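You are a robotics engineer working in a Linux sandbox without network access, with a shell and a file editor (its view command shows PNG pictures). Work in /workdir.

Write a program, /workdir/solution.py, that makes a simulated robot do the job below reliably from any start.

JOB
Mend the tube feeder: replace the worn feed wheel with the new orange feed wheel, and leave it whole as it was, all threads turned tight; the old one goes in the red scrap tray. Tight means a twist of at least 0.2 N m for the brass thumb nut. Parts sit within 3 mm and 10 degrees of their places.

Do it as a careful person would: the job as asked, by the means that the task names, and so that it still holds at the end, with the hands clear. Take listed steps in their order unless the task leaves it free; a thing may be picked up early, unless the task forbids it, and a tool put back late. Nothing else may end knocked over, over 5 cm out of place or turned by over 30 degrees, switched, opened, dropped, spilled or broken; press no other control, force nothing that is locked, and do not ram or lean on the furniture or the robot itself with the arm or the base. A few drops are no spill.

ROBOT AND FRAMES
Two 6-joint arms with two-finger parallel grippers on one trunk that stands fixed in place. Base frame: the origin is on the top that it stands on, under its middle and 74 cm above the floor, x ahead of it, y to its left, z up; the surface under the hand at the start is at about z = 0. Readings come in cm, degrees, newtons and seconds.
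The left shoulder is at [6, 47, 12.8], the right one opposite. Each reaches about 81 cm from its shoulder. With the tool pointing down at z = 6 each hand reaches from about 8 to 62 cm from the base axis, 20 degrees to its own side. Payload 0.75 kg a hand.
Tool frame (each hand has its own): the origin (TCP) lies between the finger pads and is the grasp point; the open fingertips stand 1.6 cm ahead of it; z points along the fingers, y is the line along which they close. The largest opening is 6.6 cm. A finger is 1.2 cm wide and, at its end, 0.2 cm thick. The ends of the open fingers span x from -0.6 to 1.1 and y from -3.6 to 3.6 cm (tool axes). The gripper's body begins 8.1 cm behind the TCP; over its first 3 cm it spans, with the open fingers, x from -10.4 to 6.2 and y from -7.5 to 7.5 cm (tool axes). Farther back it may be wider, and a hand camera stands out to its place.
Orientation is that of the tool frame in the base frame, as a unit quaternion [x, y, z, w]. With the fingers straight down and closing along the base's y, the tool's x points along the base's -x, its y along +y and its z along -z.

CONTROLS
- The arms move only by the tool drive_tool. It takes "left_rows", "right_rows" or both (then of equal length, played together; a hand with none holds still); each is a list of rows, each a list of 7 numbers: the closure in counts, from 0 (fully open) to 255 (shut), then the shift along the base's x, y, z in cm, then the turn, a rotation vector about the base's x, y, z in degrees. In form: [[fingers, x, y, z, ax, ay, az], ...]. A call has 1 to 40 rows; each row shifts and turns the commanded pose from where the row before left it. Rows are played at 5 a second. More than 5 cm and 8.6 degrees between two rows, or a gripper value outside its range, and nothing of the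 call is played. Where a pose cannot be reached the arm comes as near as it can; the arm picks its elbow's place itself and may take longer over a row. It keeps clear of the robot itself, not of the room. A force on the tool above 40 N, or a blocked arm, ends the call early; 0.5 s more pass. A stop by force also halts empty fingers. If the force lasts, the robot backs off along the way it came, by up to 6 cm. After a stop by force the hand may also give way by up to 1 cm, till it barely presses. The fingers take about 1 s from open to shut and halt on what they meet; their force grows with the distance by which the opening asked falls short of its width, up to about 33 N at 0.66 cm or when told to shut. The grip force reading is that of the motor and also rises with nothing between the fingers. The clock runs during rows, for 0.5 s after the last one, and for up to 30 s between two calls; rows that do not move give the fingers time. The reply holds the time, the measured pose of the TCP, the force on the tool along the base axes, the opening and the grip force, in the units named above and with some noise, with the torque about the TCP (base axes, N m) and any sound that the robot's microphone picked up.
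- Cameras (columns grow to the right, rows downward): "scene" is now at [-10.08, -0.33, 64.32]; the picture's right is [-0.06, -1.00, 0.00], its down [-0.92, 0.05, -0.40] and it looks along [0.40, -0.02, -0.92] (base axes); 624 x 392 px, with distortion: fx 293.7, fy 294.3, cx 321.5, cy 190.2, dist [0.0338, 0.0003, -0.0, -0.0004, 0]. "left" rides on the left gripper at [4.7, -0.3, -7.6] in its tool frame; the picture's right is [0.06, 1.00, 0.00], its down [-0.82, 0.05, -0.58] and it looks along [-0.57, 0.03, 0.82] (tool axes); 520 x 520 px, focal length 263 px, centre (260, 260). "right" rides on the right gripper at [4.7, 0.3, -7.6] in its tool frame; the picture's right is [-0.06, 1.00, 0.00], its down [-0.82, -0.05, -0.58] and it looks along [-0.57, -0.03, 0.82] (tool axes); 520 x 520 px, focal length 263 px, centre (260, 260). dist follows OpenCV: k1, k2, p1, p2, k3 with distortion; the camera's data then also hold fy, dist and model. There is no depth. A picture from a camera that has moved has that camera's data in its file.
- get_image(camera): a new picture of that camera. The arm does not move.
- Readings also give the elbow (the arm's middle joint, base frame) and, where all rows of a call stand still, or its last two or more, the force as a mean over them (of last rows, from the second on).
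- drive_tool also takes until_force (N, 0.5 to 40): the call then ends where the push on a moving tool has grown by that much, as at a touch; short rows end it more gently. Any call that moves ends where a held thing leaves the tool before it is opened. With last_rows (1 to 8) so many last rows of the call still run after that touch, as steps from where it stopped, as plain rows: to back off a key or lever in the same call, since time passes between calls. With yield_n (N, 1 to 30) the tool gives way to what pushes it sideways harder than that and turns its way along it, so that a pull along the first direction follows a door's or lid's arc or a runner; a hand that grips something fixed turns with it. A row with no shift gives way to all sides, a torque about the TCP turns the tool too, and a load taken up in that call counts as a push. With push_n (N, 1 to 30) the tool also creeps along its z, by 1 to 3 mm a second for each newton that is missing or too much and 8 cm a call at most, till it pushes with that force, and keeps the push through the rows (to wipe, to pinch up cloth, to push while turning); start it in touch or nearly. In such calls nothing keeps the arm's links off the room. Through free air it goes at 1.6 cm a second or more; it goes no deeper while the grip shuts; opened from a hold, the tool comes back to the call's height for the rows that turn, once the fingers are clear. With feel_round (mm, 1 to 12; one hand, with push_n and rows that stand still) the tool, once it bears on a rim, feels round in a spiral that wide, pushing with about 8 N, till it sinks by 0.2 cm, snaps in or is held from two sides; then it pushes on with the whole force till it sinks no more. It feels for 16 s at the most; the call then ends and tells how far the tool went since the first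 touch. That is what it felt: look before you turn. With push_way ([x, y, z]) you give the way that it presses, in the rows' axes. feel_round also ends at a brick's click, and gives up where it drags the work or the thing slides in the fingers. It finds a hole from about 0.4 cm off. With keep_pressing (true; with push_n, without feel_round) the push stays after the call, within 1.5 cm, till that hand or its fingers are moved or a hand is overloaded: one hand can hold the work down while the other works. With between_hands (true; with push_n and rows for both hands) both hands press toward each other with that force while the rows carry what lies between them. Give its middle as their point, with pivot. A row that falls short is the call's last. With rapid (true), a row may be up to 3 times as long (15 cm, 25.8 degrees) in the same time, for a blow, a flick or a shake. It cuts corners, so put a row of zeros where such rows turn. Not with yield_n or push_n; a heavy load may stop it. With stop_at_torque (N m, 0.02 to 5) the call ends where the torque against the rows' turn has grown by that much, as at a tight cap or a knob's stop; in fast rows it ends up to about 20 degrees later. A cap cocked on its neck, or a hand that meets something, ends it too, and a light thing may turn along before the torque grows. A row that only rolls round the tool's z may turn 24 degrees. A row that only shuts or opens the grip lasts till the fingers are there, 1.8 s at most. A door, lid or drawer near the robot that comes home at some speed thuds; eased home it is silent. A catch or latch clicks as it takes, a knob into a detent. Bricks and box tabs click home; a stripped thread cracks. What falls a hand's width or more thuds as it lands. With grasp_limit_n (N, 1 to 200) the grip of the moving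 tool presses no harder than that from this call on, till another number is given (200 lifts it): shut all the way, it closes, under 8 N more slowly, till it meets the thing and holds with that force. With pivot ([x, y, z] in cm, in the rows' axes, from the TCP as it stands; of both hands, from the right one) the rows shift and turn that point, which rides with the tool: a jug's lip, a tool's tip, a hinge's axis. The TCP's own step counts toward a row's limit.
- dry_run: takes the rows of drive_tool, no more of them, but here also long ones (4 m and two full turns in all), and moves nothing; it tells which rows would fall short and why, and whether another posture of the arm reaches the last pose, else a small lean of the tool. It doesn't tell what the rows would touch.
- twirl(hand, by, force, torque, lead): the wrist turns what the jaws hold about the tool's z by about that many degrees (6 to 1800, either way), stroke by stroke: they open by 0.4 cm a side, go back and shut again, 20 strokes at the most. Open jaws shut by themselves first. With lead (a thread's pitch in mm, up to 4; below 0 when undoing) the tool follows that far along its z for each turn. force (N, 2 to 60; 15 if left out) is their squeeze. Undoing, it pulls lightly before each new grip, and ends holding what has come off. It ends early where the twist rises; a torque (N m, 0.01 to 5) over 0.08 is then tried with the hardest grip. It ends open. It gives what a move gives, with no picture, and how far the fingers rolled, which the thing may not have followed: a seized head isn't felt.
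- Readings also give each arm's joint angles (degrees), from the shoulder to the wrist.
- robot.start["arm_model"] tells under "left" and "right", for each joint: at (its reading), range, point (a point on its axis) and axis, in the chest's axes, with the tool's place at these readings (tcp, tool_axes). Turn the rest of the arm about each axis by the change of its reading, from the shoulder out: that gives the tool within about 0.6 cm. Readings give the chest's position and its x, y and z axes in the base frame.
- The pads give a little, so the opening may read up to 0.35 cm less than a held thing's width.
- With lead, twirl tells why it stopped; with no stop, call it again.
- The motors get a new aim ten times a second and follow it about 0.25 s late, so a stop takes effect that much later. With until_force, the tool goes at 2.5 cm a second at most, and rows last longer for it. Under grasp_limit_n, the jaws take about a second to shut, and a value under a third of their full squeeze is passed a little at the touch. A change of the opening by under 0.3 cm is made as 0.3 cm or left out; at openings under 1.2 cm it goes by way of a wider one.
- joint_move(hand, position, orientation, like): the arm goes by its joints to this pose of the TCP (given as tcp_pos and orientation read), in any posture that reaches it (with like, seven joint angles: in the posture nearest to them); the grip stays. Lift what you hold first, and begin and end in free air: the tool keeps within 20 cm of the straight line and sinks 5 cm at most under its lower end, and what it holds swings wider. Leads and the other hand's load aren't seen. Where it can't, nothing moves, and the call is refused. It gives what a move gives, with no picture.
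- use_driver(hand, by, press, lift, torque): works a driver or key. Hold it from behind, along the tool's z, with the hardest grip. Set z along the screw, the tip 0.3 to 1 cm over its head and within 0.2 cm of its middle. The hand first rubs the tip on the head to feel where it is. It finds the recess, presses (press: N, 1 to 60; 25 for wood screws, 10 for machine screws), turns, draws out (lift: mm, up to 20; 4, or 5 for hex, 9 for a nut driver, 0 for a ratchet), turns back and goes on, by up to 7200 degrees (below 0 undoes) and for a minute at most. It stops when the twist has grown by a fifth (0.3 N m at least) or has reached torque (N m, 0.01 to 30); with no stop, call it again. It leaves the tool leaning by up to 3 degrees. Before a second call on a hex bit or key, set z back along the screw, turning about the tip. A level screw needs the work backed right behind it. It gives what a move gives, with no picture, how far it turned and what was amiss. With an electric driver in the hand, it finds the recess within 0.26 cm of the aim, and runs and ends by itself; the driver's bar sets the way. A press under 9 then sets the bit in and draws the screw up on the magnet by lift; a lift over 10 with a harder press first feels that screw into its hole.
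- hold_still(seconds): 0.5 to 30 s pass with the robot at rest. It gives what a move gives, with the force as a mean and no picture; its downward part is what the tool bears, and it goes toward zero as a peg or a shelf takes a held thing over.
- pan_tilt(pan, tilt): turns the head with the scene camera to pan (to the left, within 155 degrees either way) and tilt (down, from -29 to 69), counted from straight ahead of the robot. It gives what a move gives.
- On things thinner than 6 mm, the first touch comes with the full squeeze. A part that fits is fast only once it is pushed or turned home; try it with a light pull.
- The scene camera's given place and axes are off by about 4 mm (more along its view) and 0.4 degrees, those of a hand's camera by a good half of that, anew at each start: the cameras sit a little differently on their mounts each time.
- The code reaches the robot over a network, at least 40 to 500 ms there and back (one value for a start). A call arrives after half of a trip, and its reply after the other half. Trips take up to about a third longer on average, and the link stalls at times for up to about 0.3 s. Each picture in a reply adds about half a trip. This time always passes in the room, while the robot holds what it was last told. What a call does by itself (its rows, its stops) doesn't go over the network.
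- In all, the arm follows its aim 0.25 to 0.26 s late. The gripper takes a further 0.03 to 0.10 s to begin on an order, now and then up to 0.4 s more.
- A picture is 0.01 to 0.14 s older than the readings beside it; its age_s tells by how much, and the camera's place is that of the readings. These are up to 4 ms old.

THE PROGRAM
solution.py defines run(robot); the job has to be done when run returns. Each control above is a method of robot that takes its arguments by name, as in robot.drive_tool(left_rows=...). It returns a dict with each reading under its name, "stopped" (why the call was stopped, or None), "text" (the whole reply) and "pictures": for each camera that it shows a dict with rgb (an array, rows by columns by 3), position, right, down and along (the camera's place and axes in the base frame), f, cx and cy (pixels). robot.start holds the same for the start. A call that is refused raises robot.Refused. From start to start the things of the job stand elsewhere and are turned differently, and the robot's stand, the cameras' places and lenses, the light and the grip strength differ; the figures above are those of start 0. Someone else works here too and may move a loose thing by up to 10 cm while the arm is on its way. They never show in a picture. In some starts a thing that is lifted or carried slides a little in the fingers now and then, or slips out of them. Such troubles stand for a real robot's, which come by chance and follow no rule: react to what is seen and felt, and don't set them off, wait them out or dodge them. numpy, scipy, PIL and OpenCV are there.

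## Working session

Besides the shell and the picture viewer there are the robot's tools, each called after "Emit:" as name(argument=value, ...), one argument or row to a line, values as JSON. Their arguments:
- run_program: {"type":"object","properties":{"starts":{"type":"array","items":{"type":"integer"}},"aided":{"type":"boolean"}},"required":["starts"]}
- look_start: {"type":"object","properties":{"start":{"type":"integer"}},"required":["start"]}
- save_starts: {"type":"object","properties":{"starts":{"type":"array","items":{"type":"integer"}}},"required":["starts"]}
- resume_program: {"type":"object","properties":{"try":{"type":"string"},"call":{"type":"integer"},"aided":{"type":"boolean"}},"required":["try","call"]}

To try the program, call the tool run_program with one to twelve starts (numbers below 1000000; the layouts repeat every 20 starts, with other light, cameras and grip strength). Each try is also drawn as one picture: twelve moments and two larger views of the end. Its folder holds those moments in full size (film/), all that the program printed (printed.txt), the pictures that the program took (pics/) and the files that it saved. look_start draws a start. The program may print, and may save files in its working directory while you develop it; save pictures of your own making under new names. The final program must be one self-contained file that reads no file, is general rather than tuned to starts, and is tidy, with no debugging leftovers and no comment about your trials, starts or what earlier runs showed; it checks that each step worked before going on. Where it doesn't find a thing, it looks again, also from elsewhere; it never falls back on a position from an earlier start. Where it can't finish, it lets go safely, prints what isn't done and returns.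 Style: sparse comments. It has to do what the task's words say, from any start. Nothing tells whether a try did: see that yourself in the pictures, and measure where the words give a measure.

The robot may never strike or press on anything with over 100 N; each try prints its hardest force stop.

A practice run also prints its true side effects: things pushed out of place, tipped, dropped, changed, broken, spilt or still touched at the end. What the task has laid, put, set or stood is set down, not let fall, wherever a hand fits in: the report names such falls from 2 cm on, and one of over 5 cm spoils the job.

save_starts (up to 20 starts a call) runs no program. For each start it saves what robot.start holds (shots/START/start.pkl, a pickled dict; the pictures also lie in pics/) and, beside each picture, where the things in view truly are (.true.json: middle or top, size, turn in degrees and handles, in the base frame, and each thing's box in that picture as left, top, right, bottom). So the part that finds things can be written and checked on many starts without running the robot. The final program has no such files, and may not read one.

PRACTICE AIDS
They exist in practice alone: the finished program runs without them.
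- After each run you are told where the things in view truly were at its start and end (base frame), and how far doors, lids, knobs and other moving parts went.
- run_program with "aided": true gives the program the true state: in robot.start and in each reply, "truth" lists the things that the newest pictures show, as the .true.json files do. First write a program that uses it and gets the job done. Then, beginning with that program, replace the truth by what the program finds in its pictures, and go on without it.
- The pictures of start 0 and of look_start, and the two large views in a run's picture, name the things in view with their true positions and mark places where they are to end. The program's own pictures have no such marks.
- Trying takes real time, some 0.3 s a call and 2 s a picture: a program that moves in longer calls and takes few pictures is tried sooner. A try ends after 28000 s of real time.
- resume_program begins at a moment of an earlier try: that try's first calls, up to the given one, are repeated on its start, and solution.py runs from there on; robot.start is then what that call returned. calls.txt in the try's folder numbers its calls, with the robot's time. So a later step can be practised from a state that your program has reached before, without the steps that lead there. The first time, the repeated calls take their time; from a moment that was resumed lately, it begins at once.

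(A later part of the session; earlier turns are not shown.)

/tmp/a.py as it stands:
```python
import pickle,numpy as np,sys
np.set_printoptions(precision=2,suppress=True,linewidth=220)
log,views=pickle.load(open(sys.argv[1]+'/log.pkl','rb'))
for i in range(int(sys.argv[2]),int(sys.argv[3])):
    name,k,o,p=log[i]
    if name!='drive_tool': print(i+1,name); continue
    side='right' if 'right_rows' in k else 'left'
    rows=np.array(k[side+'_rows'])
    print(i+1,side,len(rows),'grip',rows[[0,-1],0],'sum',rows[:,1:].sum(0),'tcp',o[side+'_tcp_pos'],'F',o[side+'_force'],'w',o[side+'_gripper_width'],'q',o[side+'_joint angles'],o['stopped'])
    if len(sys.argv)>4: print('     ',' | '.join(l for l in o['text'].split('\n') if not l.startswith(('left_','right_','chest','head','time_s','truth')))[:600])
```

```bash
cd /workdir; cat src/50_room.py src/65_plan.py
```

```text
# ---------------------------------------------------------------- room to move

class Block:
    """A prism with rounded corners that stands on the table; it may lean toward its x (cm a cm)."""

    def __init__(self, T, half, radius, top, lean=0.0):
        T, self.top = level(T, 0), top
        a = np.radians(np.arange(0, 360, 30))
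        n = np.c_[np.cos(a), np.sin(a)]
        planes = np.vstack([np.c_[n, -lean * n[:, 0], -np.abs(n) @ half[:2] - radius], (0, 0, 1, -top)])
        self.planes = planes / norm(planes[:, :3], axis=1, keepdims=True) @ inv(T)
        foot = np.c_[np.sign(n + 1e-6) * half[:2] + radius * n, 0 * a]
        self.hull = apply(T, np.vstack([foot, foot + (lean * top, 0, top)]))


def clearance(points, blocks):
    """The least distance from each set of points to the blocks."""
    each = [(points @ block.planes[:, :3].T + block.planes[:, 3]).max(-1).min(-1) for block in blocks]
    return np.min(each, 0)


@lru_cache
def hand_points(width):
    """Points over the gripper, in the tool's axes."""
    points = []
    for h in (-1.6, -0.6, 0.5, 1.7, 3, 4.5, 6, 7.5):
        near, far, thick = (np.interp(h, (-1.6, 4.5), ends) for ends in ((-0.1, -2.8), (0.9, 2.6), (0.25, 2.8)))
        points += [(x, side * (width / 2 + y), -h) for side in (1, -1) for y in (0, thick)
                   for x in np.linspace(near, far, 2 if h < 0 else 4)]
    for xs, ys, hs in (((-3, 2.5), (-7.5, 7.5), (8, 10.3)), ((4, 6.2), (-1.2, 1.2), (7.5, 9.5)),
                       ((-10.6, -4), (-2.2, 2.2), (9.5, 14)), ((-4, 4), (-4, 4), (15, 23))):
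        xs, ys = (np.linspace(a, b, int((b - a) / 2.6) + 2) for a, b in (xs, ys))
        points += [(x, y, -h) for x in xs for y in ys for h in hs]
    return np.array(points)


def clears(tool, width, floor, tips):
    """Whether the hand is over a floor, with its fingertips at least that high."""
    points = hand_points(width)
    return (apply(tool, points)[:, 2] - floor > np.interp(-points[:, 2], (-1.6, 6), (tips, 0.7))).all()


def robot_blocks(arms):
    blocks = [Block(pose(), (0, 0), radius, top) for radius, top in ((5.1, 4), (4.7, 6.5), (3.2, 10.3))]
    blocks.append(Block(pose(2.5 * X), (0, 0), 1.7, 55, -0.24))
    for arm in arms:
        T = pose(arm.chain.shoulder)
        blocks += [Block(T, (0, 0), 11, 0.8), Block(T, (0, 0), 8.5, 18), Block(pose(-14 * X) @ T, (8, 6), 0, 7)]
    return blocks


def feeder_blocks(T, good):
    sizes = [(0, 0, (4.5, 11.8), 0, PLATE), (0, 0, (4.15, 9.66), 0, DECK),
             (0, good, (0, 0), 2.2, 7.6), (0, good, (0, 0), 1.0, 9.2)]
    sizes += [(7.5, -4.5, (3.5, half), 0, top) for half, top in ((2.1, 3.4), (1.8, 4.0), (1.3, 4.5))]
    sizes += [(x, y, (0, 0), 0.65, 1.25) for x, y, _ in rectangle(3.61, 10.91, 0)]
    for s in (1, -1):
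        sizes += [(3.5 * s, 0, (0.6, 0.45), 0, 7.0), (0, POST * s, (0, 0), 0.8, 11.2),
                  (0, SHAFT * s, (0, 0), 0.5, 10.4)]
    return [Block(T @ pose((x, y, 0)), *size) for x, y, *size in sizes]


class Part:
    """place: its pose when it lies, on a floor of that height; held: its pose in the tool's axes.

    where: feeder (at home), pin (loose on it), hand, tray, table (upright on it), astray (lying otherwise),
    unseen (not in the last scene picture) or lost.
    missed: the tool's poses in grasps that failed; doubts: places where it seemed to lie but wasn't got.
    """

    def __init__(self, name, shape, home=None, where="feeder"):
        self.name, self.shape, self.home, self.where = name, shape, home, where
        self.place = self.held = None
        self.floor, self.handled, self.missed, self.doubts = 0.0, False, [], []

    @property
    def span(self):
        return self.shape.span(self.held)

    @property
    def hull(self):
        return apply(self.place, self.shape.hull)

    def blocks(self):
        shape = self.shape
        if shape is TRAY:
            sizes = [(0, 0, (5.5, 6.5), 0, TRAY_FLOOR)]
            for s in (1, -1):
                sizes += [(5.35 * s, 0, (0.15, 6.5), 0, 3), (0, 6.35 * s, (5.5, 0.15), 0, 3)]
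            return [Block(self.place @ pose((x, y, 0)), *size) for x, y, *size in sizes]
        spread = shape.half[2] * np.sin(np.radians(tilt_of(self.place)))
        return [Block(self.place, shape.half, shape.radius + spread, self.hull[:, 2].max())]


def whole_feeder(good):
    """The parts in the order in which they come off."""
    return [Part("left thumb nut", NUT, (0, POST, 11.3)), Part("right thumb nut", NUT, (0, -POST, 11.3)),
            Part("bridge", BRIDGE, (0, 0, 9.8)), Part("spacer", SPACER, (0, -good, 8.4)),
            Part("worn wheel", WORN, (0, -good, 6.6))]


# ---------------------------------------------------------------- choosing grasps, spots and ways

def headroom(part, where):
    return entry(part) + 1.0 if where in ("feeder", "pin") else 4.5


def opening(shape, held):
    return round(shape.span(held) + 1.5, 1)


@lru_cache
def grasps(shape):
    """Ways to hold a part, as its pose in the tool's axes; those under one key come to the same thing.

    The neat ones serve at the feeder, the others only to right a part or get it out of a corner.
    """
    def held(p, yaw, lean):
        return pose(p, (turn(yaw * Z) @ turn(lean) @ DOWN).T)

    ahead, leans = (0, (0,)) if shape is NUT else (0.25, (0, -10, 10, 20))
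    yaws, ways = (90, 270) if shape is BRIDGE else range(0, 360, 10), {}
    for lean in leans:
        for yaw in yaws:
            key = "neat", lean, yaw % {WHEEL: 60, BRIDGE: 360}.get(shape, 1)
            ways.setdefault(key, []).append(held((ahead, 0, shape.hold + 0.01 * abs(lean)), yaw, -lean * Y))
    if shape is BRIDGE:
        for lean, along, roll in product(range(-40, 41, 20), (-5.5, -3, 0, 3, 5.5), (0, 90, -90)):
            T = pose(along * Y, turn(roll * Y))
            ways["odd", lean, along, roll] = [held((0.4, 0, 1.7 if roll else 1.5), yaw, lean * Y) @ T for yaw in yaws]
    else:
        for lean in [a * Y for a in range(-180, 180, 10)] + [90 * X, -90 * X]:
            ways["odd", *lean] = [held((0.4, 0, 1.0), yaw, lean) for yaw in yaws]
    return ways


def hooks(part, way):
    """Poses for the shut fingertips to push a part that way, from behind its top or else on it, as (effort, pose)."""
    top, side = part.hull[:, 2].max() - 0.6, np.cross(Z, way)
    yaws = np.arange(0, 360, 30) + np.degrees(np.arctan2(way[1], way[0]))
    lengthwise, alongs = part.place[:3, 1] @ way, [0]
    if part.shape is BRIDGE:
        alongs = [0, -6.5, 6.5] if abs(lengthwise) < 0.35 else [-8.5 * lengthwise] if abs(lengthwise) > 0.95 else []
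    for along in alongs:
        middle = level(part.place @ pose(along * Y), top)[:3, 3]
        rim = part.hull[part.hull[:, 2] > top] - middle
        behind = (-rim[abs(rim @ side) < 1.5] @ way).max(initial=0) + 0.45
        for (effort, back), yaw, lean in product(((0, behind), (20, 0)), yaws, (0, 15, 30, 45)):
            tips = pose(middle - back * way, turn(lean * side) @ turn(yaw * Z) @ DOWN)
            yield effort + lean / 10 + abs(along) / 2, tips @ pose((-0.4, 0, -1.6))


def resting(shape, held):
    """The best posture in which a held part can be set on the table, as (new grips till it is upright, pose)."""
    if shape is BRIDGE and shape.span(held) < shape.width:  # held by its faces: set down aslant, it tips flat
        T = shape.stood(pose(R=turn(np.copysign(50, held[2, 0]) * Y)), 0)
        return (0, T) if clears(T @ inv(held), opening(shape, held), 0, 0) else (np.inf, None)
    R = DOWN @ held[:3, :3]
    axis = np.cross(Z, R[:, 2]) + 1e-6 * Y
    for short in (0, 10):
        for tilt, grips in shape.rests.items():
            by = tilt - tilt_of(R)
            T = pose(R=turn((by - np.clip(by, -short, short)) * axis / norm(axis)) @ R)
            T = shape.stood(pose(R=turn(-yaw_of(T) * Z)) @ T, 0)
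            if abs(by) < 65 and clears(T @ inv(held), opening(shape, held), 0, -0.5):
                return grips, T
    return np.inf, None


def low_ways(arm, start, goal):
    """Ways for a load: they stay at the lower end's height till close by the higher end."""
    low, high = sorted((start, goal), key=lambda T: T[2, 3])
    span = (low - high)[:3, 3]
    for out in np.arange(2, apart(low, high) + 2, 2.0) if span[2] < -3 else ():
        for more, lift in product((0, 1, 2, 3), (0, 1.5)):
            top, foot = arm.within(raised(high, more)), raised(low, lift)
            x, y = high[:2, 3] + span[:2] * min(out / apart(low, high), 1)
            way = [top, *(pose((x, y, T[2, 3]), high[:3, :3]) for T in (top, foot)), foot]
            yield way if high is start else way[::-1]


def high_ways(arm, start, goal):
    """Ways up, across and down, the lowest first; then sloping ones, and those that turn the hand in the open."""
    low, high = sorted((start[2, 3], goal[2, 3]))
    heights = [high + more for more in (0, 1, 2, 3, 5, 7, 9, 11, 14, 18) if high + more < 31 or not more]
    for hub in (None, (20, 22 * arm.sign), (14, 16 * arm.sign), (26, 32 * arm.sign)):
        for z in [*heights, *np.arange(high - 3, low, -3)]:
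            up, over = (arm.aloft(T, max(z, T[2, 3])) for T in (start, goal))
            yield [up, *(pose((*hub, up[2, 3]), T[:3, :3]) for T in (up, over) if hub), over]


class Planner(Bench):
    RELAY = 25

    def effort(self, arm, part, place, held, where, blocks):
        """How awkward it is to hold the part so in that place; infinite where it can't be done."""
        tool = place @ inv(held)
        stretch = arm.stretch(raised(tool, headroom(part, where)))
        twist = abs(arm.heading(tool) - arm.bearing(tool[:3, 3]))
        if stretch > arm.REACH or twist > 150:
            return np.inf
        points = apply(tool, hand_points(opening(part.shape, held)))
        room = clearance(points, [block for block in blocks if block.top > points[:, 2].min() - 0.15])
        if room < 0.3:
            return np.inf
        if part.shape is NUT and where in ("feeder", "pin"):
            twist += 2 * abs(wrap(yaw_of(tool) - yaw_of(self.feeder), 180))
        return 3 * max(2 - room, 0) ** 2 + (max(stretch - 52, 0) / 4) ** 2 + (twist / 100) ** 2 + lean_of(tool) / 8

    def placings(self, arm, part, held, place, where, blocks):
        """The turns in which the part may be put in that place, as (effort, its pose), the best first."""
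        step = part.shape.period if where == "feeder" or part.shape is BRIDGE else 0
        options = []
        for yaw in range(0, 360, step or 15):
            T = moved(place, np.r_[0, 0, 0, yaw * Z])
            end_for_end = 4 if part.shape is BRIDGE and where == "feeder" and yaw else 0
            options.append((self.effort(arm, part, T, held, where, blocks) + end_for_end, T))
        return sorted((option for option in options if option[0] < np.inf), key=lambda option: option[0])

    def destination(self, part, where):
        if where == "tray":
            return level(self.tray.place, TRAY_FLOOR + part.shape.half[2]), where, self.blocks(part, self.tray)
        return self.home(part), where, self.blocks(part)

    def onward(self, part, where):
        """For each arm and kind of grasp, the effort of getting the part where it belongs."""
        efforts, goal = {}, where != "table" and self.destination(part, where)
        for key, (held, *_) in grasps(part.shape).items():
            grips, T = resting(part.shape, held)
            relay = self.RELAY * (grips + bool(goal))
            if key[0] == "odd" and T is not None:
                relay += 4 + lean_of(T @ inv(held)) / 8 + 2 * abs(held[0, 3] - 0.4)
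            for arm in self.arms:
                placings = goal and key[0] == "neat" and self.placings(arm, part, held, *goal)
                efforts[arm, key] = min(placings[0][0], relay) if placings else relay
        return {way: effort for way, effort in efforts.items() if effort < np.inf}

    def picks(self, part, place, where, onward, blocks):
        """The ways to take the part from that place, as (effort, arm, held), the best first."""
        shape, foot, options = part.shape, part.shape.foot(place), []
        for (arm, key), more in onward.items():
            for held in grasps(shape)[key] if key[0] == "neat" or where not in ("feeder", "pin") else ():
                if place[2, :3] @ held[2, :3] < -0.55 and clears(place @ inv(held), opening(shape, held), foot, 0.1):
                    options.append((self.effort(arm, part, place, held, where, blocks) + more, arm, held))
        return sorted((option for option in options if option[0] < np.inf), key=lambda option: option[0])

    def reaches(self, arm, tool):
        return arm.can(*(arm.aloft(T, max(T[2, 3], 17)) for T in (arm.tool, tool)), tool)

    def choose_grasp(self, part, where):
        options = self.picks(part, part.place, part.where, self.onward(part, where), self.blocks(part))
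        options = [(effort + 5 * sum(alike(part.place @ inv(held), T, 25) for T in part.missed), arm, held)
                   for effort, arm, held in options]
        for _, arm, held in sorted(options, key=lambda option: option[0])[:60]:
            if self.reaches(arm, part.place @ inv(held)):
                say("grasp", part.name, arm.side, round(_, 1), "yaw", round(arm.heading(part.place @ inv(held))), "lean", round(lean_of(held)), "tool lean", round(lean_of(part.place @ inv(held))))
                return arm, held
        raise Cornered(f"no hand gets at the {part.name}")

    def ways_out(self, part, blocks):
        """Shifts that get a part more room or topple the bridge, the best of each direction, as (gain, shift)."""
        floor, ways = self.floors(part.shape)[part.floor], {}
        for yaw, length in product(range(0, 360, 15), (2, 4.5, part.shape.half[1])):
            shift = pose(spun(self.feeder, yaw)[:3, 0] * length)
            rooms = clearance((part.hull + np.linspace(0, shift[:3, 3], 9)[:, None])[:, :, None], blocks)
            gain = (np.minimum(rooms[-1], 4) - np.minimum(rooms[0], 4)).mean() - length / 20
            if part.shape is BRIDGE:
                gain += abs(part.place[:3, 2] @ shift[:3, 3]) / length
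            if rooms.min() > rooms[0].min() - 0.1 and len(around(floor, shift @ part.place, 0.5)):
                ways[yaw] = max(ways.get(yaw, (0, None)), (gain, shift), key=lambda way: way[0])
        return [way for way in ways.values() if way[0] > 0.2]

    def choose_rake(self, part):
        """An arm, the pose in which its shut fingertips hook a cornered part, and the shift that frees it."""
        blocks, options = [block for block in self.blocks(part) if block.top > part.floor + 0.1], []
        for gain, shift in self.ways_out(part, blocks):
            for effort, tool in hooks(part, shift[:3, 3] / norm(shift[:3, 3])):
                points = apply(tool, hand_points(0))
                room = clearance(np.vstack([points + p for p in (0, 1.5 * Z, 4.5 * Z, shift[:3, 3])]), blocks)
                effort += 10 * max(0.8 - room, 0) - 4 * gain + 4 * sum(alike(tool, T, 35) for T in part.missed)
                for arm in self.arms if room > 0.1 and clears(tool, 0, part.floor, 0) else ():
                    twist = abs(arm.heading(tool) - arm.bearing(tool[:3, 3]))
                    if twist < 150 and arm.stretch(raised(tool, 4.5)) < arm.REACH:
                        options.append((effort + (twist / 100) ** 2, arm, tool, shift))
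        for _, arm, tool, shift in sorted(options, key=lambda option: option[0])[:60]:
            if self.reaches(arm, tool) and self.reaches(arm, shift @ tool):
                say("rake", arm.side, round(_, 1), "yaw", round(arm.heading(tool)), "lean", round(lean_of(tool)), "back", round(apart(tool @ pose((0.4, 0, 1.6)), part.place), 1), shift[:3, 3], "from", apply(inv(self.feeder), part.place[:3, 3]))
                return arm, tool, shift
        raise Trouble(f"no hand gets at the {part.name}")

    def choose_placing(self, arm, part, where):
        for _, T in self.placings(arm, part, part.held, *self.destination(part, where))[:6]:
            if self.reaches(arm, raised(T, headroom(part, where)) @ inv(part.held)):
                return T
        return None

    def bare_spots(self, part, blocks):
        """Poses on the open table, as (how cramped it is, pose)."""
        shape, spots = part.shape, []
        places = grid((2, 46), (-40, 40.1), 2.0)
        for yaw in range(0, 180, 15) if shape is BRIDGE else (0,):
            rim, near, far = (places[:, None] + outline(shape.half, shape.radius + r, 0, 1.5) @ turn(yaw * Z).T
                              for r in (0, 1.5, 6))
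            room = clearance(rim, blocks + self.bad_spots)
            bare = np.minimum(self.view.mean("table", rim, least=0.9), self.view.mean("table", near, least=0.6))
            cramped = 0.6 * np.maximum(5.5 - room, 0) + 100 * np.maximum(0.98 - bare, 0)
            cramped += 0.3 * np.maximum(10 - clearance(rim, robot_blocks(self.arms)), 0)
            good = (room > 2) & (bare > 0.85) & (self.view.mean("table", far, 1.0) > 0.75)
            spots += [(c, pose(p, turn(yaw * Z))) for c, p in zip(cramped[good], places[good])]
        return spots

    def choose_spot(self, arm, part, then):
        """Where to lay the held part, so that a hand can take it on to where it is wanted then."""
        blocks = self.blocks(part) + [Block(self.feeder, (1.4, 9.5), 0, 12.3)]
        grips, posture = resting(part.shape, part.held)
        if posture is None:
            raise Trouble(f"the {part.name} can't be set down as it is held")
        onward = self.onward(part, "table" if grips else then)
        users = {arm, min(onward, key=onward.get)[0]} if then != "table" and not grips else {arm}
        limit = self.RELAY * grips or min(onward.values()) + 3
        onward = {way: effort for way, effort in onward.items() if effort < limit}
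        spots = []
        for effort, T in self.bare_spots(part, blocks):
            spans = [norm(T[:2, 3] - user.chain.shoulder[:2]) for user in users]
            effort += apart(T, arm.tool) / 8 + sum((max(span - 50, 28 - span, 0) / 4) ** 2 for span in spans)
            spots.append((effort, T @ posture))
        options = []
        for effort, T in sorted(spots, key=lambda spot: spot[0])[:150]:
            for more, S in self.placings(arm, part, part.held, T, "table", blocks)[:6 if grips else 2]:
                settled = part.shape.plain(S, S) if grips else level(S, part.shape.half[2])
                if not grips and then == "table":
                    options.append((effort + more, S))
                elif picks := self.picks(part, settled, "table", onward, blocks):
                    options.append((effort + more + picks[0][0], S))
            if sum(option[0] < self.RELAY * (1 + grips) for option in options) >= 24:
                break
        for _, T in sorted(options, key=lambda option: option[0]):
            if self.reaches(arm, T @ inv(part.held)):
                say("lay spot", part.name, round(_, 1), T[:3, 3], "tilt", round(tilt_of(T)), "yaw", round(arm.heading(T @ inv(part.held))), "lean", round(lean_of(T @ inv(part.held))))
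                return T
        raise Trouble(f"there is no room on the table for the {part.name}")

    def choose_view(self, point):
        """An arm and a pose from which its camera has a free sight of a point."""
        blocks, options = self.blocks(), []
        for arm, yaw, height in product(self.arms, range(0, 360, 30), (9, 13, 17)):
            tool = arm.within(upright(point + height * Z, yaw) @ pose(0.4 * height * X))
            eye = (tool @ arm.mount)[:3, 3]
            ray = apply(inv(tool @ arm.mount), point)
            twist = abs(arm.heading(tool) - arm.bearing(tool[:3, 3]))
            if twist < 150 and ray[2] > 0.85 * norm(ray) and clearance(apply(tool, hand_points(6.6)), blocks) > 2:
                hidden_by = max(1 - clearance(np.linspace(point + 2 * Z, eye, 20), blocks), 0)
                options.append((norm(ray) + 6 * hidden_by + (twist / 80) ** 2 + arm.stretch(tool) / 10, arm, tool))
        for _, arm, tool in sorted(options, key=lambda option: option[0])[:12]:
            if self.reaches(arm, tool):
                return arm, tool
        raise Trouble("no hand gets there to look")

    def travel(self, arm, goal):
        """Go to goal along the first way that is clear of everything; out of a corner, first back the way it came."""
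        points, blocks, start = hand_points(round(arm.width, 1)), self.blocks(), arm.tool
        if arm.part:
            points = np.vstack([points, apply(arm.part.held, arm.part.shape.hull)])

        def room(A, B):
            return clearance(np.vstack([apply(T, points) for T in [A] + arm.between(A, B, 1.5)]), blocks)

        least = [min(room(T, T), 1.5) - 0.15 for T in (start, goal)]
        for way in chain(low_ways(arm, start, goal) if arm.part else (), high_ways(arm, start, goal)):
            if (all(room(T, T) > 1.5 for T in way) and all(room(A, B) > 1.5 for A, B in zip(way, way[1:]))
                    and room(start, way[0]) > least[0] and room(way[-1], goal) > least[1] and arm.can(*way, goal)):
                say("travel", arm.side, goal[:3, 3], round(arm.heading(goal)), "via", *[T[:3, 3].round(1) for T in way])
                arm.way_in = [start, *way]
                return arm.glide(*way, goal)
        if arm.way_in and not arm.part and apart(start, arm.way_in[-1]) < 8:
            way, arm.way_in = arm.way_in[::-1], None
            arm.glide(*way[:-1])
            return self.travel(arm, goal)
        raise Trouble(f"the {arm.side} arm finds no clear way")

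    def park(self, *arms):
        for arm in arms:
            if norm(gap_between(arm.tool, arm.rest)[:3]) > 3:
                self.travel(arm, arm.rest)
```

```bash
cd /workdir; sed -n 112,150p runs/041_start102/calls.txt | tr '\n' ';'; echo; ls runs/041_start102/film; for r in 037_start2 031_start2 027_start82 021_start62 019_start42; do echo $r; ls runs/$r | tr '\n' ' '; cat runs/$r/printed.txt; [ -f runs/$r/log.txt ] && grep -n "grasp right thumb\|undo\|do up" runs/$r/log.txt | cut -c1-140 | head -24; done
```

```text
112 214.4 s drive_tool;113 214.7 s get_image;114 216.6 s drive_tool;115 217.8 s drive_tool;116 220.4 s drive_tool;117 221.8 s drive_tool;118 222.5 s dry_run;119 227.5 s drive_tool;120 227.9 s get_image;121 228.8 s dry_run;122 230.5 s drive_tool;123 231.0 s dry_run;124 238.7 s drive_tool;125 239.1 s get_image;126 239.6 s get_image;127 241.3 s drive_tool;128 241.6 s get_image;129 243.3 s drive_tool;130 243.7 s get_image;131 247.2 s drive_tool;132 248.4 s drive_tool;133 249.7 s drive_tool;134 250.9 s drive_tool;135 252.2 s drive_tool;136 256.2 s drive_tool;137 257.7 s drive_tool;138 259.0 s drive_tool;139 260.2 s drive_tool;140 261.7 s drive_tool;141 266.4 s drive_tool;142 268.2 s drive_tool;143 270.1 s drive_tool;144 272.0 s drive_tool;145 273.8 s drive_tool;146 275.7 s drive_tool;147 277.6 s drive_tool;148 281.6 s drive_tool;149 283.9 s drive_tool;150 284.3 s dry_run;
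00_0s.png
01_88s.png
02_256s.png
03_502s.png
04_716s.png
05_973s.png
06_1379s.png
07_1548s.png
08_1764s.png
09_1931s.png
10_2174s.png
11_2472s.png
037_start2
calls.txt film film.png log.pkl log.txt pics printed.txt solution.py Trying the left thumb nut again: it slipped out of the fingers.
+ + + +
47:[40 p11] undo [0.09 0.07 1.4 ] 2.7 -0.08066886076657613
49:[45 p11] undo [ 0.06 -0.06  1.41] 2.66 -0.057581474305526396
52:[51 p11] undo [0.07 0.06 1.5 ] 2.65 -0.08703304874497231
54:[56 p11] undo [0.07 0.07 1.56] 2.7 -0.08766787642453493
58:[62 p11] undo [0.07 0.   1.6 ] 2.66 -0.08516729866829419
60:[67 p11] undo [0.07 0.   1.99] 2.68 -0.0572024510299147
63:[73 p11] undo [ 0.01 -0.12  1.99] 2.69 -0.07866086727165009
66:[80 p11] undo [0.08 0.14 2.13] 2.66 -0.025544430150347908
031_start2
calls.txt film film.png log.pkl log.txt pics printed.txt solution.py Trying the bridge again: test drop.
Trying the bridge again: it slipped out of the fingers.
Trying the bridge again: test drop.
Trying the bridge again: test drop.
Trying the bridge again: test drop.
Trying the bridge again: test drop.
Trying the bridge again: test drop.
Trying the bridge again: test drop.
Trying the bridge again: test drop.
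Trying the bridge again: it slipped out of the fingers.
+ + + + + + + +
47:[37 p11] undo [0.1  0.01 1.23] 2.7 -0.11053731653752455
51:[44 p11] undo [0.1  0.03 1.5 ] 2.68 -0.15297112951138866
53:[49 p11] undo [ 0.06 -0.05  1.53] 2.68 -0.119750982175882
56:[55 p11] undo [0.11 0.13 1.65] 2.7 -0.12355241492590466
58:[60 p11] undo [0.11 0.   1.82] 2.66 -0.09570180359358796
62:[68 p11] undo [0.14 0.15 1.7 ] 2.66 -0.1208642781237285
66:[75 p11] undo [0.07 0.02 2.13] 2.7 -0.13339109499881027
68:[80 p11] undo [0.09 0.15 1.71] 2.65 -0.06730334718407212
108:[105 p16] grasp right thumb nut right 1.9 yaw 0 lean 0 tool lean 0
116:[115 p19] undo [ 0.05 -0.05  1.32] 2.68 -0.08131204855041395
120:[123 p19] undo [0.11 0.02 1.44] 2.68 -0.11158350490735003
123:[129 p19] undo [ 0.06 -0.02  1.56] 2.7 -0.060287152116659914
125:[134 p19] undo [ 0.02 -0.05  1.69] 2.66 -0.12357272352246085
129:[141 p19] undo [0.17 0.05 1.81] 2.68 -0.053208169294781664
131:[145 p19] undo [ 0.07 -0.02  1.91] 2.69 -0.07300580727523927
133:[149 p19] undo [0.1  0.02 2.11] 2.68 -0.042875264778066476
135:[153 p19] undo [ 0.03 -0.07  2.15] 2.7 -0.04743595129567781
027_start82
calls.txt film film.png pics printed.txt solution.py Trying the bridge again: it slipped out of the fingers.
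The feeder is mended.
021_start62
calls.txt film film.png log.pkl log.txt pics printed.txt solution.py The feeder is mended.
47:[38 p11] undo [0.09 0.06 1.37] 2.69 -0.100232840955686
51:[45 p11] undo [0.09 0.11 1.44] 2.69 -0.09405238551546298
53:[50 p11] undo [ 0.04 -0.02  1.61] 2.65 -0.05552776103710233
57:[57 p11] undo [0.07 0.08 1.79] 2.69 -0.06628408716788432
59:[61 p11] undo [0.07 0.04 1.92] 2.65 -0.07872203610180507
61:[66 p11] undo [0.05 0.05 1.85] 2.65 -0.09919211015943444
65:[73 p11] undo [0.1  0.11 1.95] 2.69 -0.08468754279362804
67:[78 p11] undo [0.08 0.02 2.07] 2.69 -0.06863125188814574
104:[100 p16] grasp right thumb nut right 1.9 yaw -1 lean 0 tool lean 0
112:[114 p19] undo [0.08 0.03 1.46] 2.65 -0.11816855198080407
116:[120 p19] undo [ 0.03 -0.02  1.3 ] 2.69 -0.10100264674450428
118:[124 p19] undo [ 0.04 -0.02  1.37] 2.69 -0.07149328627422735
120:[129 p19] undo [ 0.04 -0.03  1.82] 2.69 -0.08840476366536029
122:[133 p19] undo [ 0.08 -0.03  1.93] 2.69 -0.048501013989963065
125:[139 p19] undo [0.12 0.07 1.78] 2.65 -0.032333816864914613
128:[145 p19] undo [0.1  0.04 2.05] 2.65 -0.039943954059130274
130:[150 p19] undo [ 0.02 -0.03  1.97] 2.69 -0.029437103665392404
578:[431 p80] grasp right thumb nut right 1.9 yaw 60 lean 0 tool lean 0
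613:[466 p87] do up [-0.17  0.14  1.81] 298 2.69 0.07929637537303816
614:[469 p87] do up [-0.12  0.07  1.66] 298 2.65 0.07963801411856958
615:[471 p87] do up [-0.13  0.11  1.54] 296 2.69 0.05002168542135534
616:[473 p87] do up [-0.16  0.14  1.4 ] 296 2.69 0.06906192236136925
617:[476 p87] do up [-0.14 -0.01  1.31] 297 2.69 0.05911150207170242
618:[480 p87] do up [-0.15  0.09  1.33] 298 2.69 0.07972778670761063
019_start42
calls.txt film film.png log.pkl log.txt pics printed.txt solution.py Trying the right thumb nut again: it slipped out of the fingers
The feeder is mended.
44:[37 p11] undo [0.09 0.09 1.43] 2.7 -0.10631130110884617
48:[44 p11] undo [ 0.02 -0.07  1.44] 2.67 -0.0402298698725147
50:[49 p11] undo [0.08 0.06 1.5 ] 2.67 -0.074617739571398
54:[56 p11] undo [0.05 0.   1.86] 2.7 -0.07453635791858779
56:[61 p11] undo [ 0.05 -0.01  1.72] 2.65 -0.10420084779390669
60:[67 p11] undo [0.13 0.1  1.71] 2.65 -0.06057242115392503
63:[73 p11] undo [0.06 0.09 2.06] 2.7 -0.08051458923087695
65:[78 p11] undo [0.07 0.   2.03] 2.67 -0.0476818315996978
100:[102 p16] grasp right thumb nut right 1.9 yaw 0 lean 0 tool lean 0
108:[114 p19] undo [ 0.04 -0.01  1.34] 2.67 -0.05967172449663422
110:[118 p19] undo [-0.01 -0.08  1.48] 2.7 -0.05767951960302527
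112:[123 p19] undo [0.05 0.01 1.45] 2.7 -0.10767430660055918
115:[129 p19] undo [0.08 0.03 1.7 ] 2.67 -0.09951281864217236
117:[133 p19] undo [-0.01 -0.07  1.82] 2.7 -0.047231355182462055
120:[138 p19] undo [ 0.07 -0.01  2.  ] 2.67 -0.06954043904448437
123:[143 p19] undo [0.08 0.03 2.11] 2.67 -0.049265636789007174
125:[147 p19] undo [ 0.01 -0.1   2.16] 2.7 -0.06920021977473093
165:[165 p23] grasp right thumb nut right 46.2 yaw 2 lean 140 tool lean 40
206:[200 p31] grasp right thumb nut right 15.3 yaw 74 lean 40 tool lean 50
211:[205 p32] grasp right thumb nut right 16.5 yaw 75 lean 50 tool lean 41
571:[483 p95] grasp right thumb nut right 1.9 yaw 60 lean 0 tool lean 0
608:[531 p103] do up [-0.09  0.03  1.96] 297 2.67 0.059850793174198065
609:[534 p103] do up [-0.17  0.21  1.63] 299 2.67 0.07120885027544716
610:[537 p103] do up [-0.11  0.04  1.71] 298 2.7 0.060646969429015915
```

View /workdir/runs/041_start102/film.png

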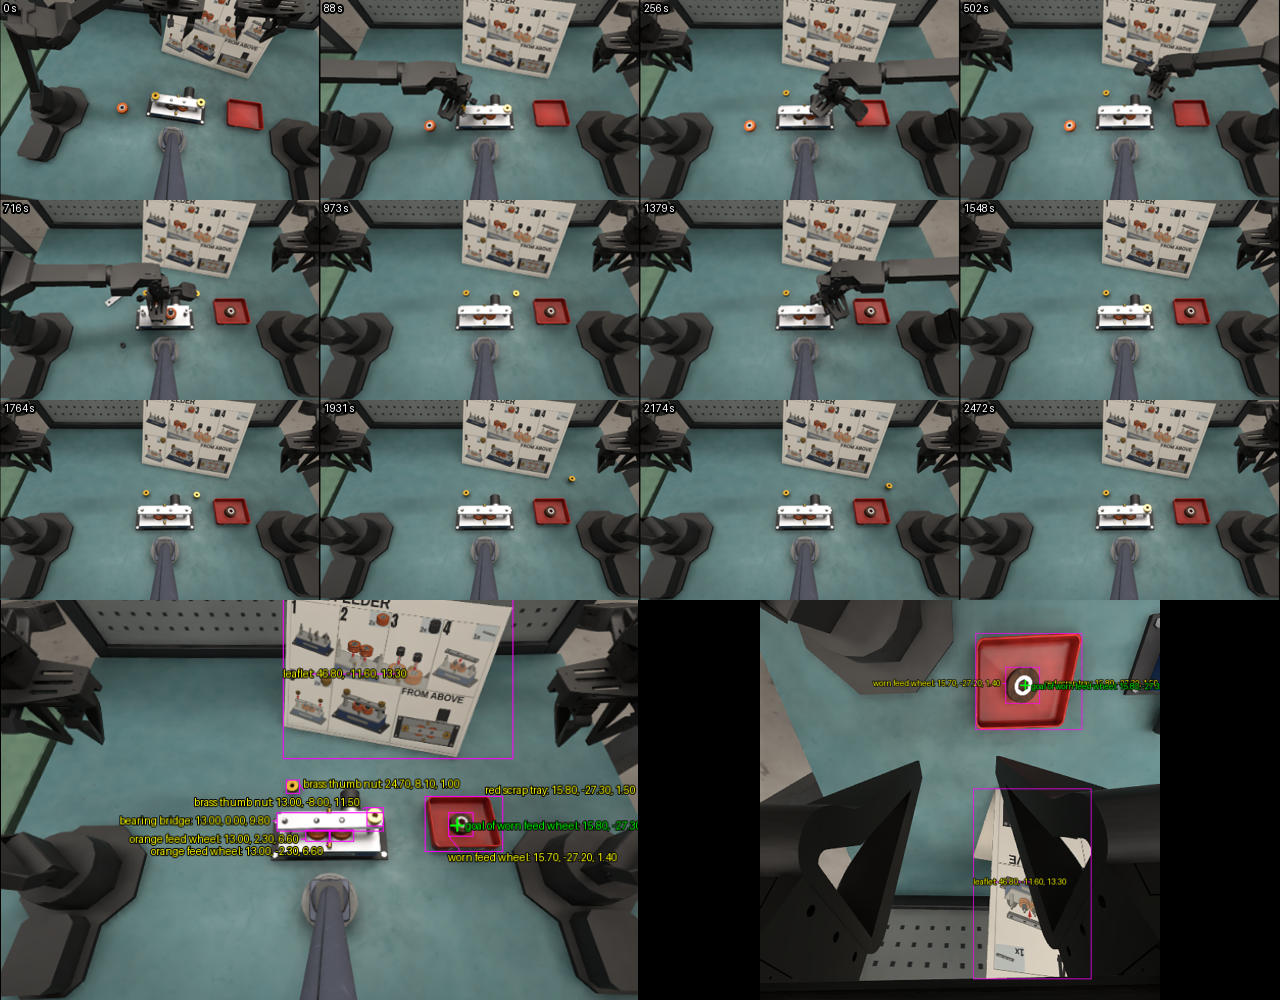

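```bash
cd /workdir; echo 62; python3 /tmp/a.py runs/021_start62 108 124 | cut -c1-250; sed -n 108,124p runs/021_start62/calls.txt | tr '\n' ';'; echo; echo 2;  python3 /tmp/a.py runs/031_start2 110 124 | cut -c1-250; sed -n 110,124p runs/031_start2/calls.txt | tr '\n' ';'; echo; echo 102 left;  python3 /tmp/a.py runs/041_start102 32 50 | cut -c1-250; sed -n 32,50p runs/041_start102/calls.txt | tr '\n' ';'
```

```text
62
109 get_image
110 right 3 grip [88. 88.] sum [-0.03 -0.24 -2.53 -1.66  0.14 -0.39] tcp [13.25, -8.3, 13.3] F [0.3, 0.8, 2.1] w 4.29 q [79.3, 9.4, 0.0, 96.3, 0.2, 75.0, 78.6] None
111 get_image
112 right 4 grip [100. 100.] sum [  0.     0.     0.    -0.36  -0.02 -69.83] tcp [13.34, -8.34, 13.25] F [-0.4, -0.1, 1.4] w 4.02 q [79.2, 9.5, 0.0, 96.4, 0.2, 75.0, 147.8] None
113 right 2 grip [100. 100.] sum [-0.35  0.06 -0.42  0.31  0.14  0.95] tcp [13.31, -8.24, 12.94] F [0.7, 1.7, 2.0] w 4.02 q [79.2, 9.5, 0.0, 97.0, 0.2, 73.9, 148.1] None
114 right 14 grip [255. 255.] sum [  0.    -0.     0.1    2.27  -1.53 299.79] tcp [13.29, -8.28, 13.03] F [-0.5, -2.2, 1.0] w 2.65 q [79.2, 9.3, 0.0, 97.1, 0.3, 73.9, -151.2] None
115 right 3 grip [255. 255.] sum [ 0.01 -0.    0.8   0.    0.    0.  ] tcp [13.3, -8.27, 13.03] F [0.2, -0.6, -9.8] w 2.65 q [79.2, 9.6, 0.0, 96.6, 0.3, 74.5, -151.5] None
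116 right 2 grip [255. 255.] sum [ 0.  -0.   0.3  0.   0.   0. ] tcp [13.3, -8.27, 13.04] F [0.9, 1.3, -12.5] w 2.65 q [79.2, 9.7, 0.0, 96.5, 0.3, 74.7, -151.6] None
117 right 2 grip [255. 255.] sum [ 0.  -0.   0.3  0.   0.   0. ] tcp [13.31, -8.27, 13.04] F [0.8, 3.2, -18.2] w 2.69 q [79.2, 9.8, 0.0, 96.4, 0.3, 74.8, -151.6] None
118 right 3 grip [255. 255.] sum [-0.01  0.01 -1.2   0.    0.    0.  ] tcp [13.29, -8.27, 13.04] F [1.4, 2.5, 3.9] w 2.65 q [79.2, 9.8, 0.0, 96.4, 0.3, 74.8, -151.6] None
119 right 14 grip [100. 100.] sum [   0.      0.      0.     -2.27    1.53 -299.82] tcp [13.14, -8.37, 12.78] F [0.0, 1.0, -0.5] w 3.98 q [79.3, 9.8, 0.0, 96.9, 0.4, 74.5, 147.1] None
120 right 14 grip [255. 255.] sum [  0.    -0.     0.1    2.26  -1.52 298.55] tcp [13.24, -8.32, 12.87] F [0.3, 0.3, -4.5] w 2.69 q [79.3, 9.7, 0.0, 96.9, 0.2, 74.3, -150.0] None
121 right 3 grip [255. 255.] sum [ 0.01 -0.    0.8   0.    0.    0.  ] tcp [13.25, -8.32, 12.88] F [1.6, 1.7, -16.8] w 2.69 q [79.2, 9.9, 0.0, 96.5, 0.2, 74.8, -150.4] None
122 right 2 grip [255. 255.] sum [-0.01  0.   -0.8   0.    0.    0.  ] tcp [13.24, -8.31, 12.88] F [0.8, 3.4, 0.3] w 2.69 q [79.3, 9.9, 0.0, 96.5, 0.2, 74.8, -150.4] None
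123 right 14 grip [100. 100.] sum [   0.      0.      0.     -2.26    1.52 -298.8 ] tcp [13.16, -8.31, 12.85] F [-0.1, 1.6, -1.8] w 3.98 q [79.3, 9.9, 0.0, 96.6, 0.5, 74.8, 147.0] None
124 right 14 grip [255. 255.] sum [  0.    -0.     0.1    2.26  -1.52 298.62] tcp [13.25, -8.32, 12.94] F [0.5, 1.6, 0.4] w 2.69 q [79.3, 9.7, 0.0, 96.7, 0.2, 74.7, -149.8] None
108 176.9 s drive_tool;109 177.0 s get_image;110 178.3 s drive_tool;111 178.4 s get_image;112 179.9 s drive_tool;113 180.9 s drive_tool;114 184.5 s drive_tool;115 185.7 s drive_tool;116 186.6 s drive_tool;117 187.6 s drive_tool;118 188.8 s drive_tool;119 192.8 s drive_tool;120 196.4 s drive_tool;121 197.5 s drive_tool;122 198.5 s drive_tool;123 202.1 s drive_tool;124 205.9 s drive_tool;
2
111 right 3 grip [88. 88.] sum [ 0.1  -0.   -1.33  0.31 -0.06 -0.66] tcp [13.17, -8.22, 13.25] F [0.0, 0.4, 2.5] w 4.3 q [79.2, 9.4, 0.0, 96.4, 0.7, 74.8, 78.2] None
112 get_image
113 right 5 grip [100. 100.] sum [  0.     0.     0.    -0.72   0.15 -71.41] tcp [13.18, -8.25, 13.11] F [0.5, 2.4, 0.5] w 4.0 q [79.2, 9.4, 0.0, 96.7, 0.6, 74.4, 149.3] None
114 right 2 grip [100. 100.] sum [ 0.11 -0.06 -0.4   0.08 -0.17  0.2 ] tcp [13.18, -8.34, 12.84] F [-0.7, 2.5, 2.2] w 4.0 q [79.2, 9.4, 0.0, 97.2, 0.6, 74.0, 149.6] None
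115 right 14 grip [255. 255.] sum [  0.    -0.     0.1    2.16  -1.03 299.99] tcp [13.25, -8.35, 12.91] F [0.4, 1.6, 0.6] w 2.68 q [79.1, 9.4, 0.0, 97.2, 0.5, 74.0, -149.9] None
116 right 3 grip [255. 255.] sum [ 0.01 -0.    0.8   0.    0.    0.  ] tcp [13.25, -8.35, 12.92] F [0.7, 1.8, -12.4] w 2.68 q [79.1, 9.5, 0.0, 97.0, 0.5, 74.3, -150.2] None
117 right 2 grip [255. 255.] sum [ 0.  -0.   0.3  0.   0.   0. ] tcp [13.26, -8.35, 12.92] F [-0.2, 3.5, -15.6] w 2.68 q [79.1, 9.6, 0.0, 96.8, 0.5, 74.5, -150.2] None
118 right 2 grip [255. 255.] sum [ 0.  -0.   0.3  0.   0.   0. ] tcp [13.26, -8.35, 12.93] F [0.5, 3.7, -18.7] w 2.68 q [79.1, 9.8, 0.0, 96.6, 0.5, 74.8, -150.2] None
119 right 3 grip [255. 255.] sum [-0.01  0.   -1.2   0.    0.    0.  ] tcp [13.24, -8.35, 12.93] F [-0.1, 4.2, 2.0] w 2.66 q [79.1, 9.8, 0.0, 96.6, 0.6, 74.8, -150.2] None
120 right 14 grip [100. 100.] sum [   0.      0.      0.     -2.16    1.03 -299.64] tcp [13.32, -8.46, 12.66] F [1.0, -0.1, -1.3] w 3.97 q [79.1, 9.7, 0.0, 97.1, 0.3, 74.4, 149.2] None
121 right 2 grip [100. 100.] sum [-0.16  0.41  1.02  1.99 -0.29  0.39] tcp [13.34, -8.36, 13.17] F [0.6, 2.1, -1.8] w 3.97 q [79.1, 9.0, 0.0, 97.1, 0.3, 74.0, 149.3] None
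122 right 2 grip [100. 100.] sum [-0.13  0.09 -1.   -1.43  0.56  0.33] tcp [13.1, -8.26, 12.94] F [-0.5, -4.7, -0.3] w 3.97 q [79.1, 9.3, 0.0, 97.1, 0.9, 73.9, 149.1] None
123 right 14 grip [255. 255.] sum [  0.    -0.     0.1    3.68  -3.91 299.54] tcp [13.31, -8.28, 13.03] F [-0.4, -3.1, 0.1] w 2.68 q [79.0, 9.5, 0.0, 96.7, 0.5, 74.3, -150.0] None
124 right 3 grip [255. 255.] sum [ 0.01 -0.01  0.8   0.    0.    0.  ] tcp [13.31, -8.27, 13.05] F [0.5, -3.0, -12.1] w 2.68 q [79.0, 10.0, 0.0, 96.0, 0.5, 75.3, -150.1] None
110 200.2 s get_image;111 201.8 s drive_tool;112 202.0 s get_image;113 204.0 s drive_tool;114 205.2 s drive_tool;115 209.3 s drive_tool;116 210.6 s drive_tool;117 211.8 s drive_tool;118 212.9 s drive_tool;119 214.2 s drive_tool;120 218.5 s drive_tool;121 219.6 s drive_tool;122 220.8 s drive_tool;123 224.6 s drive_tool;124 225.9 s drive_tool;
102 left
33 left 2 grip [88. 88.] sum [-0.17 -0.17  1.22 -1.62 -0.3   0.25] tcp [13.28, 8.99, 14.47] F [0.4, -1.2, -2.5] w 4.3 q [78.0, 9.1, 0.0, 94.6, 2.3, 79.4, 81.5] None
34 get_image
35 left 3 grip [88. 88.] sum [-0.15  0.21 -2.66  1.83  0.39 -0.63] tcp [13.29, 9.04, 12.98] F [0.3, -0.8, 1.5] w 4.3 q [78.0, 9.6, 0.0, 96.8, 2.3, 76.4, 81.5] None
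36 get_image
37 left 11 grip [100. 100.] sum [   0.      0.      0.    -10.9     8.16 -230.97] tcp [13.2, 9.16, 12.61] F [-0.3, 3.3, -0.8] w 4.0 q [78.1, 10.1, 0.0, 96.9, 2.2, 76.8, -149.6] None
38 left 2 grip [100. 100.] sum [ 0.28  0.13  0.23 -0.69 -0.3   0.67] tcp [13.22, 9.06, 12.44] F [1.5, -5.9, 0.3] w 4.0 q [78.1, 10.1, 0.0, 97.2, 2.1, 76.0, -150.0] None
39 left 2 grip [100. 100.] sum [ 0.14 -0.45 -0.23 -0.24  0.02  0.58] tcp [13.3, 8.97, 12.53] F [-1.7, 5.3, -0.8] w 4.0 q [78.1, 10.1, 0.0, 97.0, 2.1, 76.0, -149.9] None
40 left 14 grip [255. 255.] sum [  0.    -0.     0.1   12.82  -5.41 299.88] tcp [13.35, 8.91, 12.63] F [-1.3, 4.9, 2.1] w 2.69 q [77.9, 10.1, 0.0, 96.8, 2.3, 76.1, 149.8] None
41 left 3 grip [255. 255.] sum [ 0.03 -0.01  0.8   0.    0.    0.  ] tcp [13.34, 8.91, 12.64] F [-1.4, 3.5, -11.7] w 2.69 q [77.9, 10.3, 0.0, 96.5, 2.3, 76.5, 150.5] None
42 left 2 grip [255. 255.] sum [ 0.01 -0.01  0.3   0.    0.    0.  ] tcp [13.34, 8.9, 12.65] F [-0.4, 1.3, -16.1] w 2.69 q [77.9, 10.4, 0.0, 96.3, 2.2, 76.8, 150.5] None
43 left 3 grip [255. 255.] sum [-0.05  0.02 -1.1   0.    0.    0.  ] tcp [13.35, 8.91, 12.65] F [0.1, 0.2, 5.6] w 2.69 q [77.9, 10.4, 0.0, 96.3, 2.2, 76.8, 150.5] None
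44 left 14 grip [100. 100.] sum [   0.      0.      0.    -12.83    5.42 -300.27] tcp [13.48, 8.66, 12.61] F [-0.3, -0.8, -0.4] w 4.0 q [77.9, 10.4, 0.0, 96.4, 2.1, 75.9, -149.0] None
45 left 2 grip [100. 100.] sum [-0.4   0.25  0.19 -0.18  0.07  1.14] tcp [13.36, 8.91, 12.43] F [2.7, -5.6, -0.4] w 4.0 q [77.9, 10.3, 0.0, 96.9, 2.3, 75.9, -148.7] None
46 left 2 grip [100. 100.] sum [-0.01  0.01  0.21 -0.27 -0.25 -0.69] tcp [13.23, 8.88, 12.63] F [0.9, -5.2, -0.2] w 4.0 q [78.1, 10.0, 0.0, 97.0, 2.3, 75.8, -148.7] None
47 left 14 grip [255. 255.] sum [  0.    -0.     0.1   11.87  -2.93 298.61] tcp [13.37, 8.98, 12.73] F [1.6, -3.0, -2.6] w 2.69 q [78.1, 9.8, 0.0, 97.1, 1.9, 75.9, 149.1] None
48 left 3 grip [255. 255.] sum [ 0.03 -0.01  0.8   0.    0.    0.  ] tcp [13.36, 8.98, 12.74] F [1.8, -1.8, -17.8] w 2.69 q [78.1, 9.8, 0.0, 97.0, 1.9, 76.0, 149.5] None
49 left 2 grip [255. 255.] sum [-0.03  0.01 -0.8   0.    0.    0.  ] tcp [13.37, 8.99, 12.73] F [2.5, -5.9, -0.2] w 2.69 q [78.1, 9.8, 0.0, 97.0, 1.9, 76.0, 149.5] None
50 left 14 grip [100. 100.] sum [   0.      0.      0.    -11.89    2.93 -299.02] tcp [13.16, 9.02, 12.78] F [-0.1, -0.5, -1.2] w 3.99 q [78.3, 9.7, 0.0, 97.1, 2.1, 76.1, -148.6] None
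32 59.6 s drive_tool;33 60.8 s drive_tool;34 61.2 s get_image;35 63.0 s drive_tool;36 63.4 s get_image;37 66.7 s drive_tool;38 67.9 s drive_tool;39 69.2 s drive_tool;40 73.1 s drive_tool;41 74.5 s drive_tool;42 75.9 s drive_tool;43 77.3 s drive_tool;44 81.2 s drive_tool;45 82.4 s drive_tool;46 83.8 s drive_tool;47 87.6 s drive_tool;48 89.0 s drive_tool;49 90.3 s drive_tool;50 94.1 s drive_tool;
```

```bash
cd /workdir; python3 /tmp/a.py runs/041_start102 165 260 | grep -v "get_image\|dry_run" | awk '$3>=12 || /stopped/' | cut -c1-300
```

```text
169 right 14 grip [255. 255.] sum [ -0.    -0.     0.1   -1.7   -9.31 299.18] tcp [13.28, -8.26, 12.33] F [-1.4, 0.6, -0.3] w 2.69 q [79.2, 9.8, 0.0, 97.7, 0.2, 72.9, -151.5] None
173 right 14 grip [100. 100.] sum [   0.      0.      0.      1.71    9.35 -300.35] tcp [13.65, -8.09, 12.63] F [0.6, 3.5, -0.6] w 3.99 q [78.9, 9.6, 0.0, 97.4, 0.0, 72.7, 147.6] None
175 right 14 grip [255. 255.] sum [  0.     0.     0.1    0.9    0.1  298.92] tcp [15.84, -9.16, 11.77] F [1.9, -2.1, -0.4] w 0.0 q [75.9, 10.1, 0.0, 98.4, -1.0, 72.8, 90.5] stopped in row 5 (right hand): the held thing left the tool; the commanded pose is now the measured one
178 right 21 grip [198. 198.] sum [  4.09 -26.92  13.6    1.03   0.33  14.41] tcp [19.6, -35.54, 25.88] F [1.1, 2.0, 1.7] w 1.5 q [39.5, -34.1, 0.0, 114.8, 0.6, 99.2, 39.2] None
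183 right 30 grip [88. 88.] sum [ -5.6   27.64 -12.2   -1.05  -2.89 150.58] tcp [14.01, -8.18, 13.64] F [-0.7, 0.4, 2.5] w 4.3 q [78.4, 9.5, 0.0, 95.5, -0.2, 75.5, -72.4] None
193 right 14 grip [255. 255.] sum [ -0.    -0.     0.1   -0.82  -2.64 298.43] tcp [13.48, -8.1, 12.18] F [-1.1, -3.4, -0.6] w 2.62 q [79.4, 10.5, 0.0, 97.1, -0.6, 73.2, -150.1] None
197 right 14 grip [100. 100.] sum [   0.      0.      0.      0.82    2.65 -299.17] tcp [13.42, -7.7, 12.15] F [1.0, 4.5, 0.6] w 4.01 q [79.2, 10.8, 0.0, 96.7, 0.1, 72.7, 147.3] None
200 right 14 grip [255. 255.] sum [  0.     0.     0.1    1.2    1.78 299.1 ] tcp [12.46, -7.82, 12.15] F [0.5, 0.5, 1.2] w 2.4 q [80.1, 10.4, 0.0, 97.2, 1.1, 72.8, 109.0] stopped in row 5 (right hand): the held thing left the tool; the commanded pose is now the measured one
203 right 22 grip [104. 104.] sum [  6.84 -27.95  13.23  -0.14  -1.73  29.32] tcp [19.4, -35.4, 26.0] F [2.2, 2.5, 3.9] w 3.9 q [40.8, -34.2, 0.0, 114.5, 0.1, 99.5, 41.7] None
208 right 21 grip [88. 88.] sum [ -6.06  27.95 -12.14  -0.83  -0.41  61.99] tcp [13.34, -7.69, 13.63] F [0.4, 1.0, 2.4] w 4.3 q [79.2, 10.0, 0.0, 94.9, 0.4, 75.3, 18.0] None
216 right 14 grip [255. 255.] sum [  0.     0.     0.1    0.26   0.25 298.69] tcp [13.32, -8.19, 12.22] F [-1.6, 0.8, 0.6] w 2.55 q [79.4, 10.3, 0.0, 97.3, -0.1, 73.4, -150.2] None
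220 right 14 grip [100. 100.] sum [   0.      0.      0.     -0.26   -0.25 -299.25] tcp [13.44, -8.11, 12.11] F [1.4, 4.5, 0.8] w 4.05 q [79.2, 10.6, 0.0, 97.0, 0.0, 73.4, 147.5] None
224 right 14 grip [255. 255.] sum [  0.    -0.     0.1    2.03  -9.2  298.8 ] tcp [13.23, -8.33, 12.21] F [-3.6, -2.9, -4.0] w 2.5 q [78.9, 10.2, 0.0, 97.4, 1.0, 73.6, -151.8] None
227 right 14 grip [100. 100.] sum [   0.      0.      0.     -2.04    9.23 -299.81] tcp [13.83, -8.06, 12.56] F [0.1, 1.4, -2.1] w 4.01 q [78.3, 10.1, 0.0, 96.9, 0.7, 73.3, 147.0] None
230 right 14 grip [255. 255.] sum [  0.     0.     0.1    1.68   0.98 299.51] tcp [13.28, -8.29, 12.3] F [-2.7, -3.2, 1.0] w 2.49 q [79.3, 10.3, 0.0, 97.1, 0.1, 74.0, -150.9] None
235 right 14 grip [100. 100.] sum [   0.      0.      0.     -1.68   -0.98 -299.86] tcp [13.33, -8.07, 12.19] F [0.6, 3.0, -0.7] w 3.98 q [79.2, 10.9, 0.0, 96.6, 0.4, 74.1, 147.4] None
238 right 14 grip [255. 255.] sum [  0.    -0.     0.1    2.07  -0.97 298.78] tcp [13.33, -8.21, 12.38] F [-3.5, -0.8, 4.3] w 2.51 q [79.0, 10.0, 0.0, 97.3, 0.6, 73.4, -151.5] None
243 right 14 grip [100. 100.] sum [   0.      0.      0.     -2.08    0.98 -300.11] tcp [13.78, -8.13, 12.27] F [1.3, 2.8, -0.1] w 4.01 q [78.5, 10.5, 0.0, 97.0, 0.4, 73.4, 146.9] None
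245 right 14 grip [255. 255.] sum [ -0.    -0.     0.1   -0.25  -9.81 299.52] tcp [13.37, -8.2, 12.61] F [-1.5, -0.4, -4.9] w 2.52 q [79.2, 10.1, 0.0, 96.8, 0.1, 74.0, -151.4] None
248 right 14 grip [100. 100.] sum [   0.      0.      0.      0.25    9.83 -300.06] tcp [13.49, -7.88, 12.98] F [0.4, 1.7, -2.0] w 4.01 q [79.1, 9.9, 0.0, 96.3, 0.2, 73.7, 147.0] None
251 right 14 grip [255. 255.] sum [  0.    -0.     0.1    1.45  -3.25 298.76] tcp [13.36, -8.18, 12.69] F [-3.9, -3.8, 0.3] w 2.55 q [79.0, 10.3, 0.0, 96.4, 0.6, 74.6, -151.6] None
258 right 39 grip [255. 255.] sum [  10.93   -6.76   -9.02   -4.13    0.29 -170.55] tcp [24.51, -14.85, 6.49] F [-0.4, -0.7, -0.5] w 2.55 q [59.8, 11.1, 0.0, 108.2, 0.5, 62.8, -0.8] None
```

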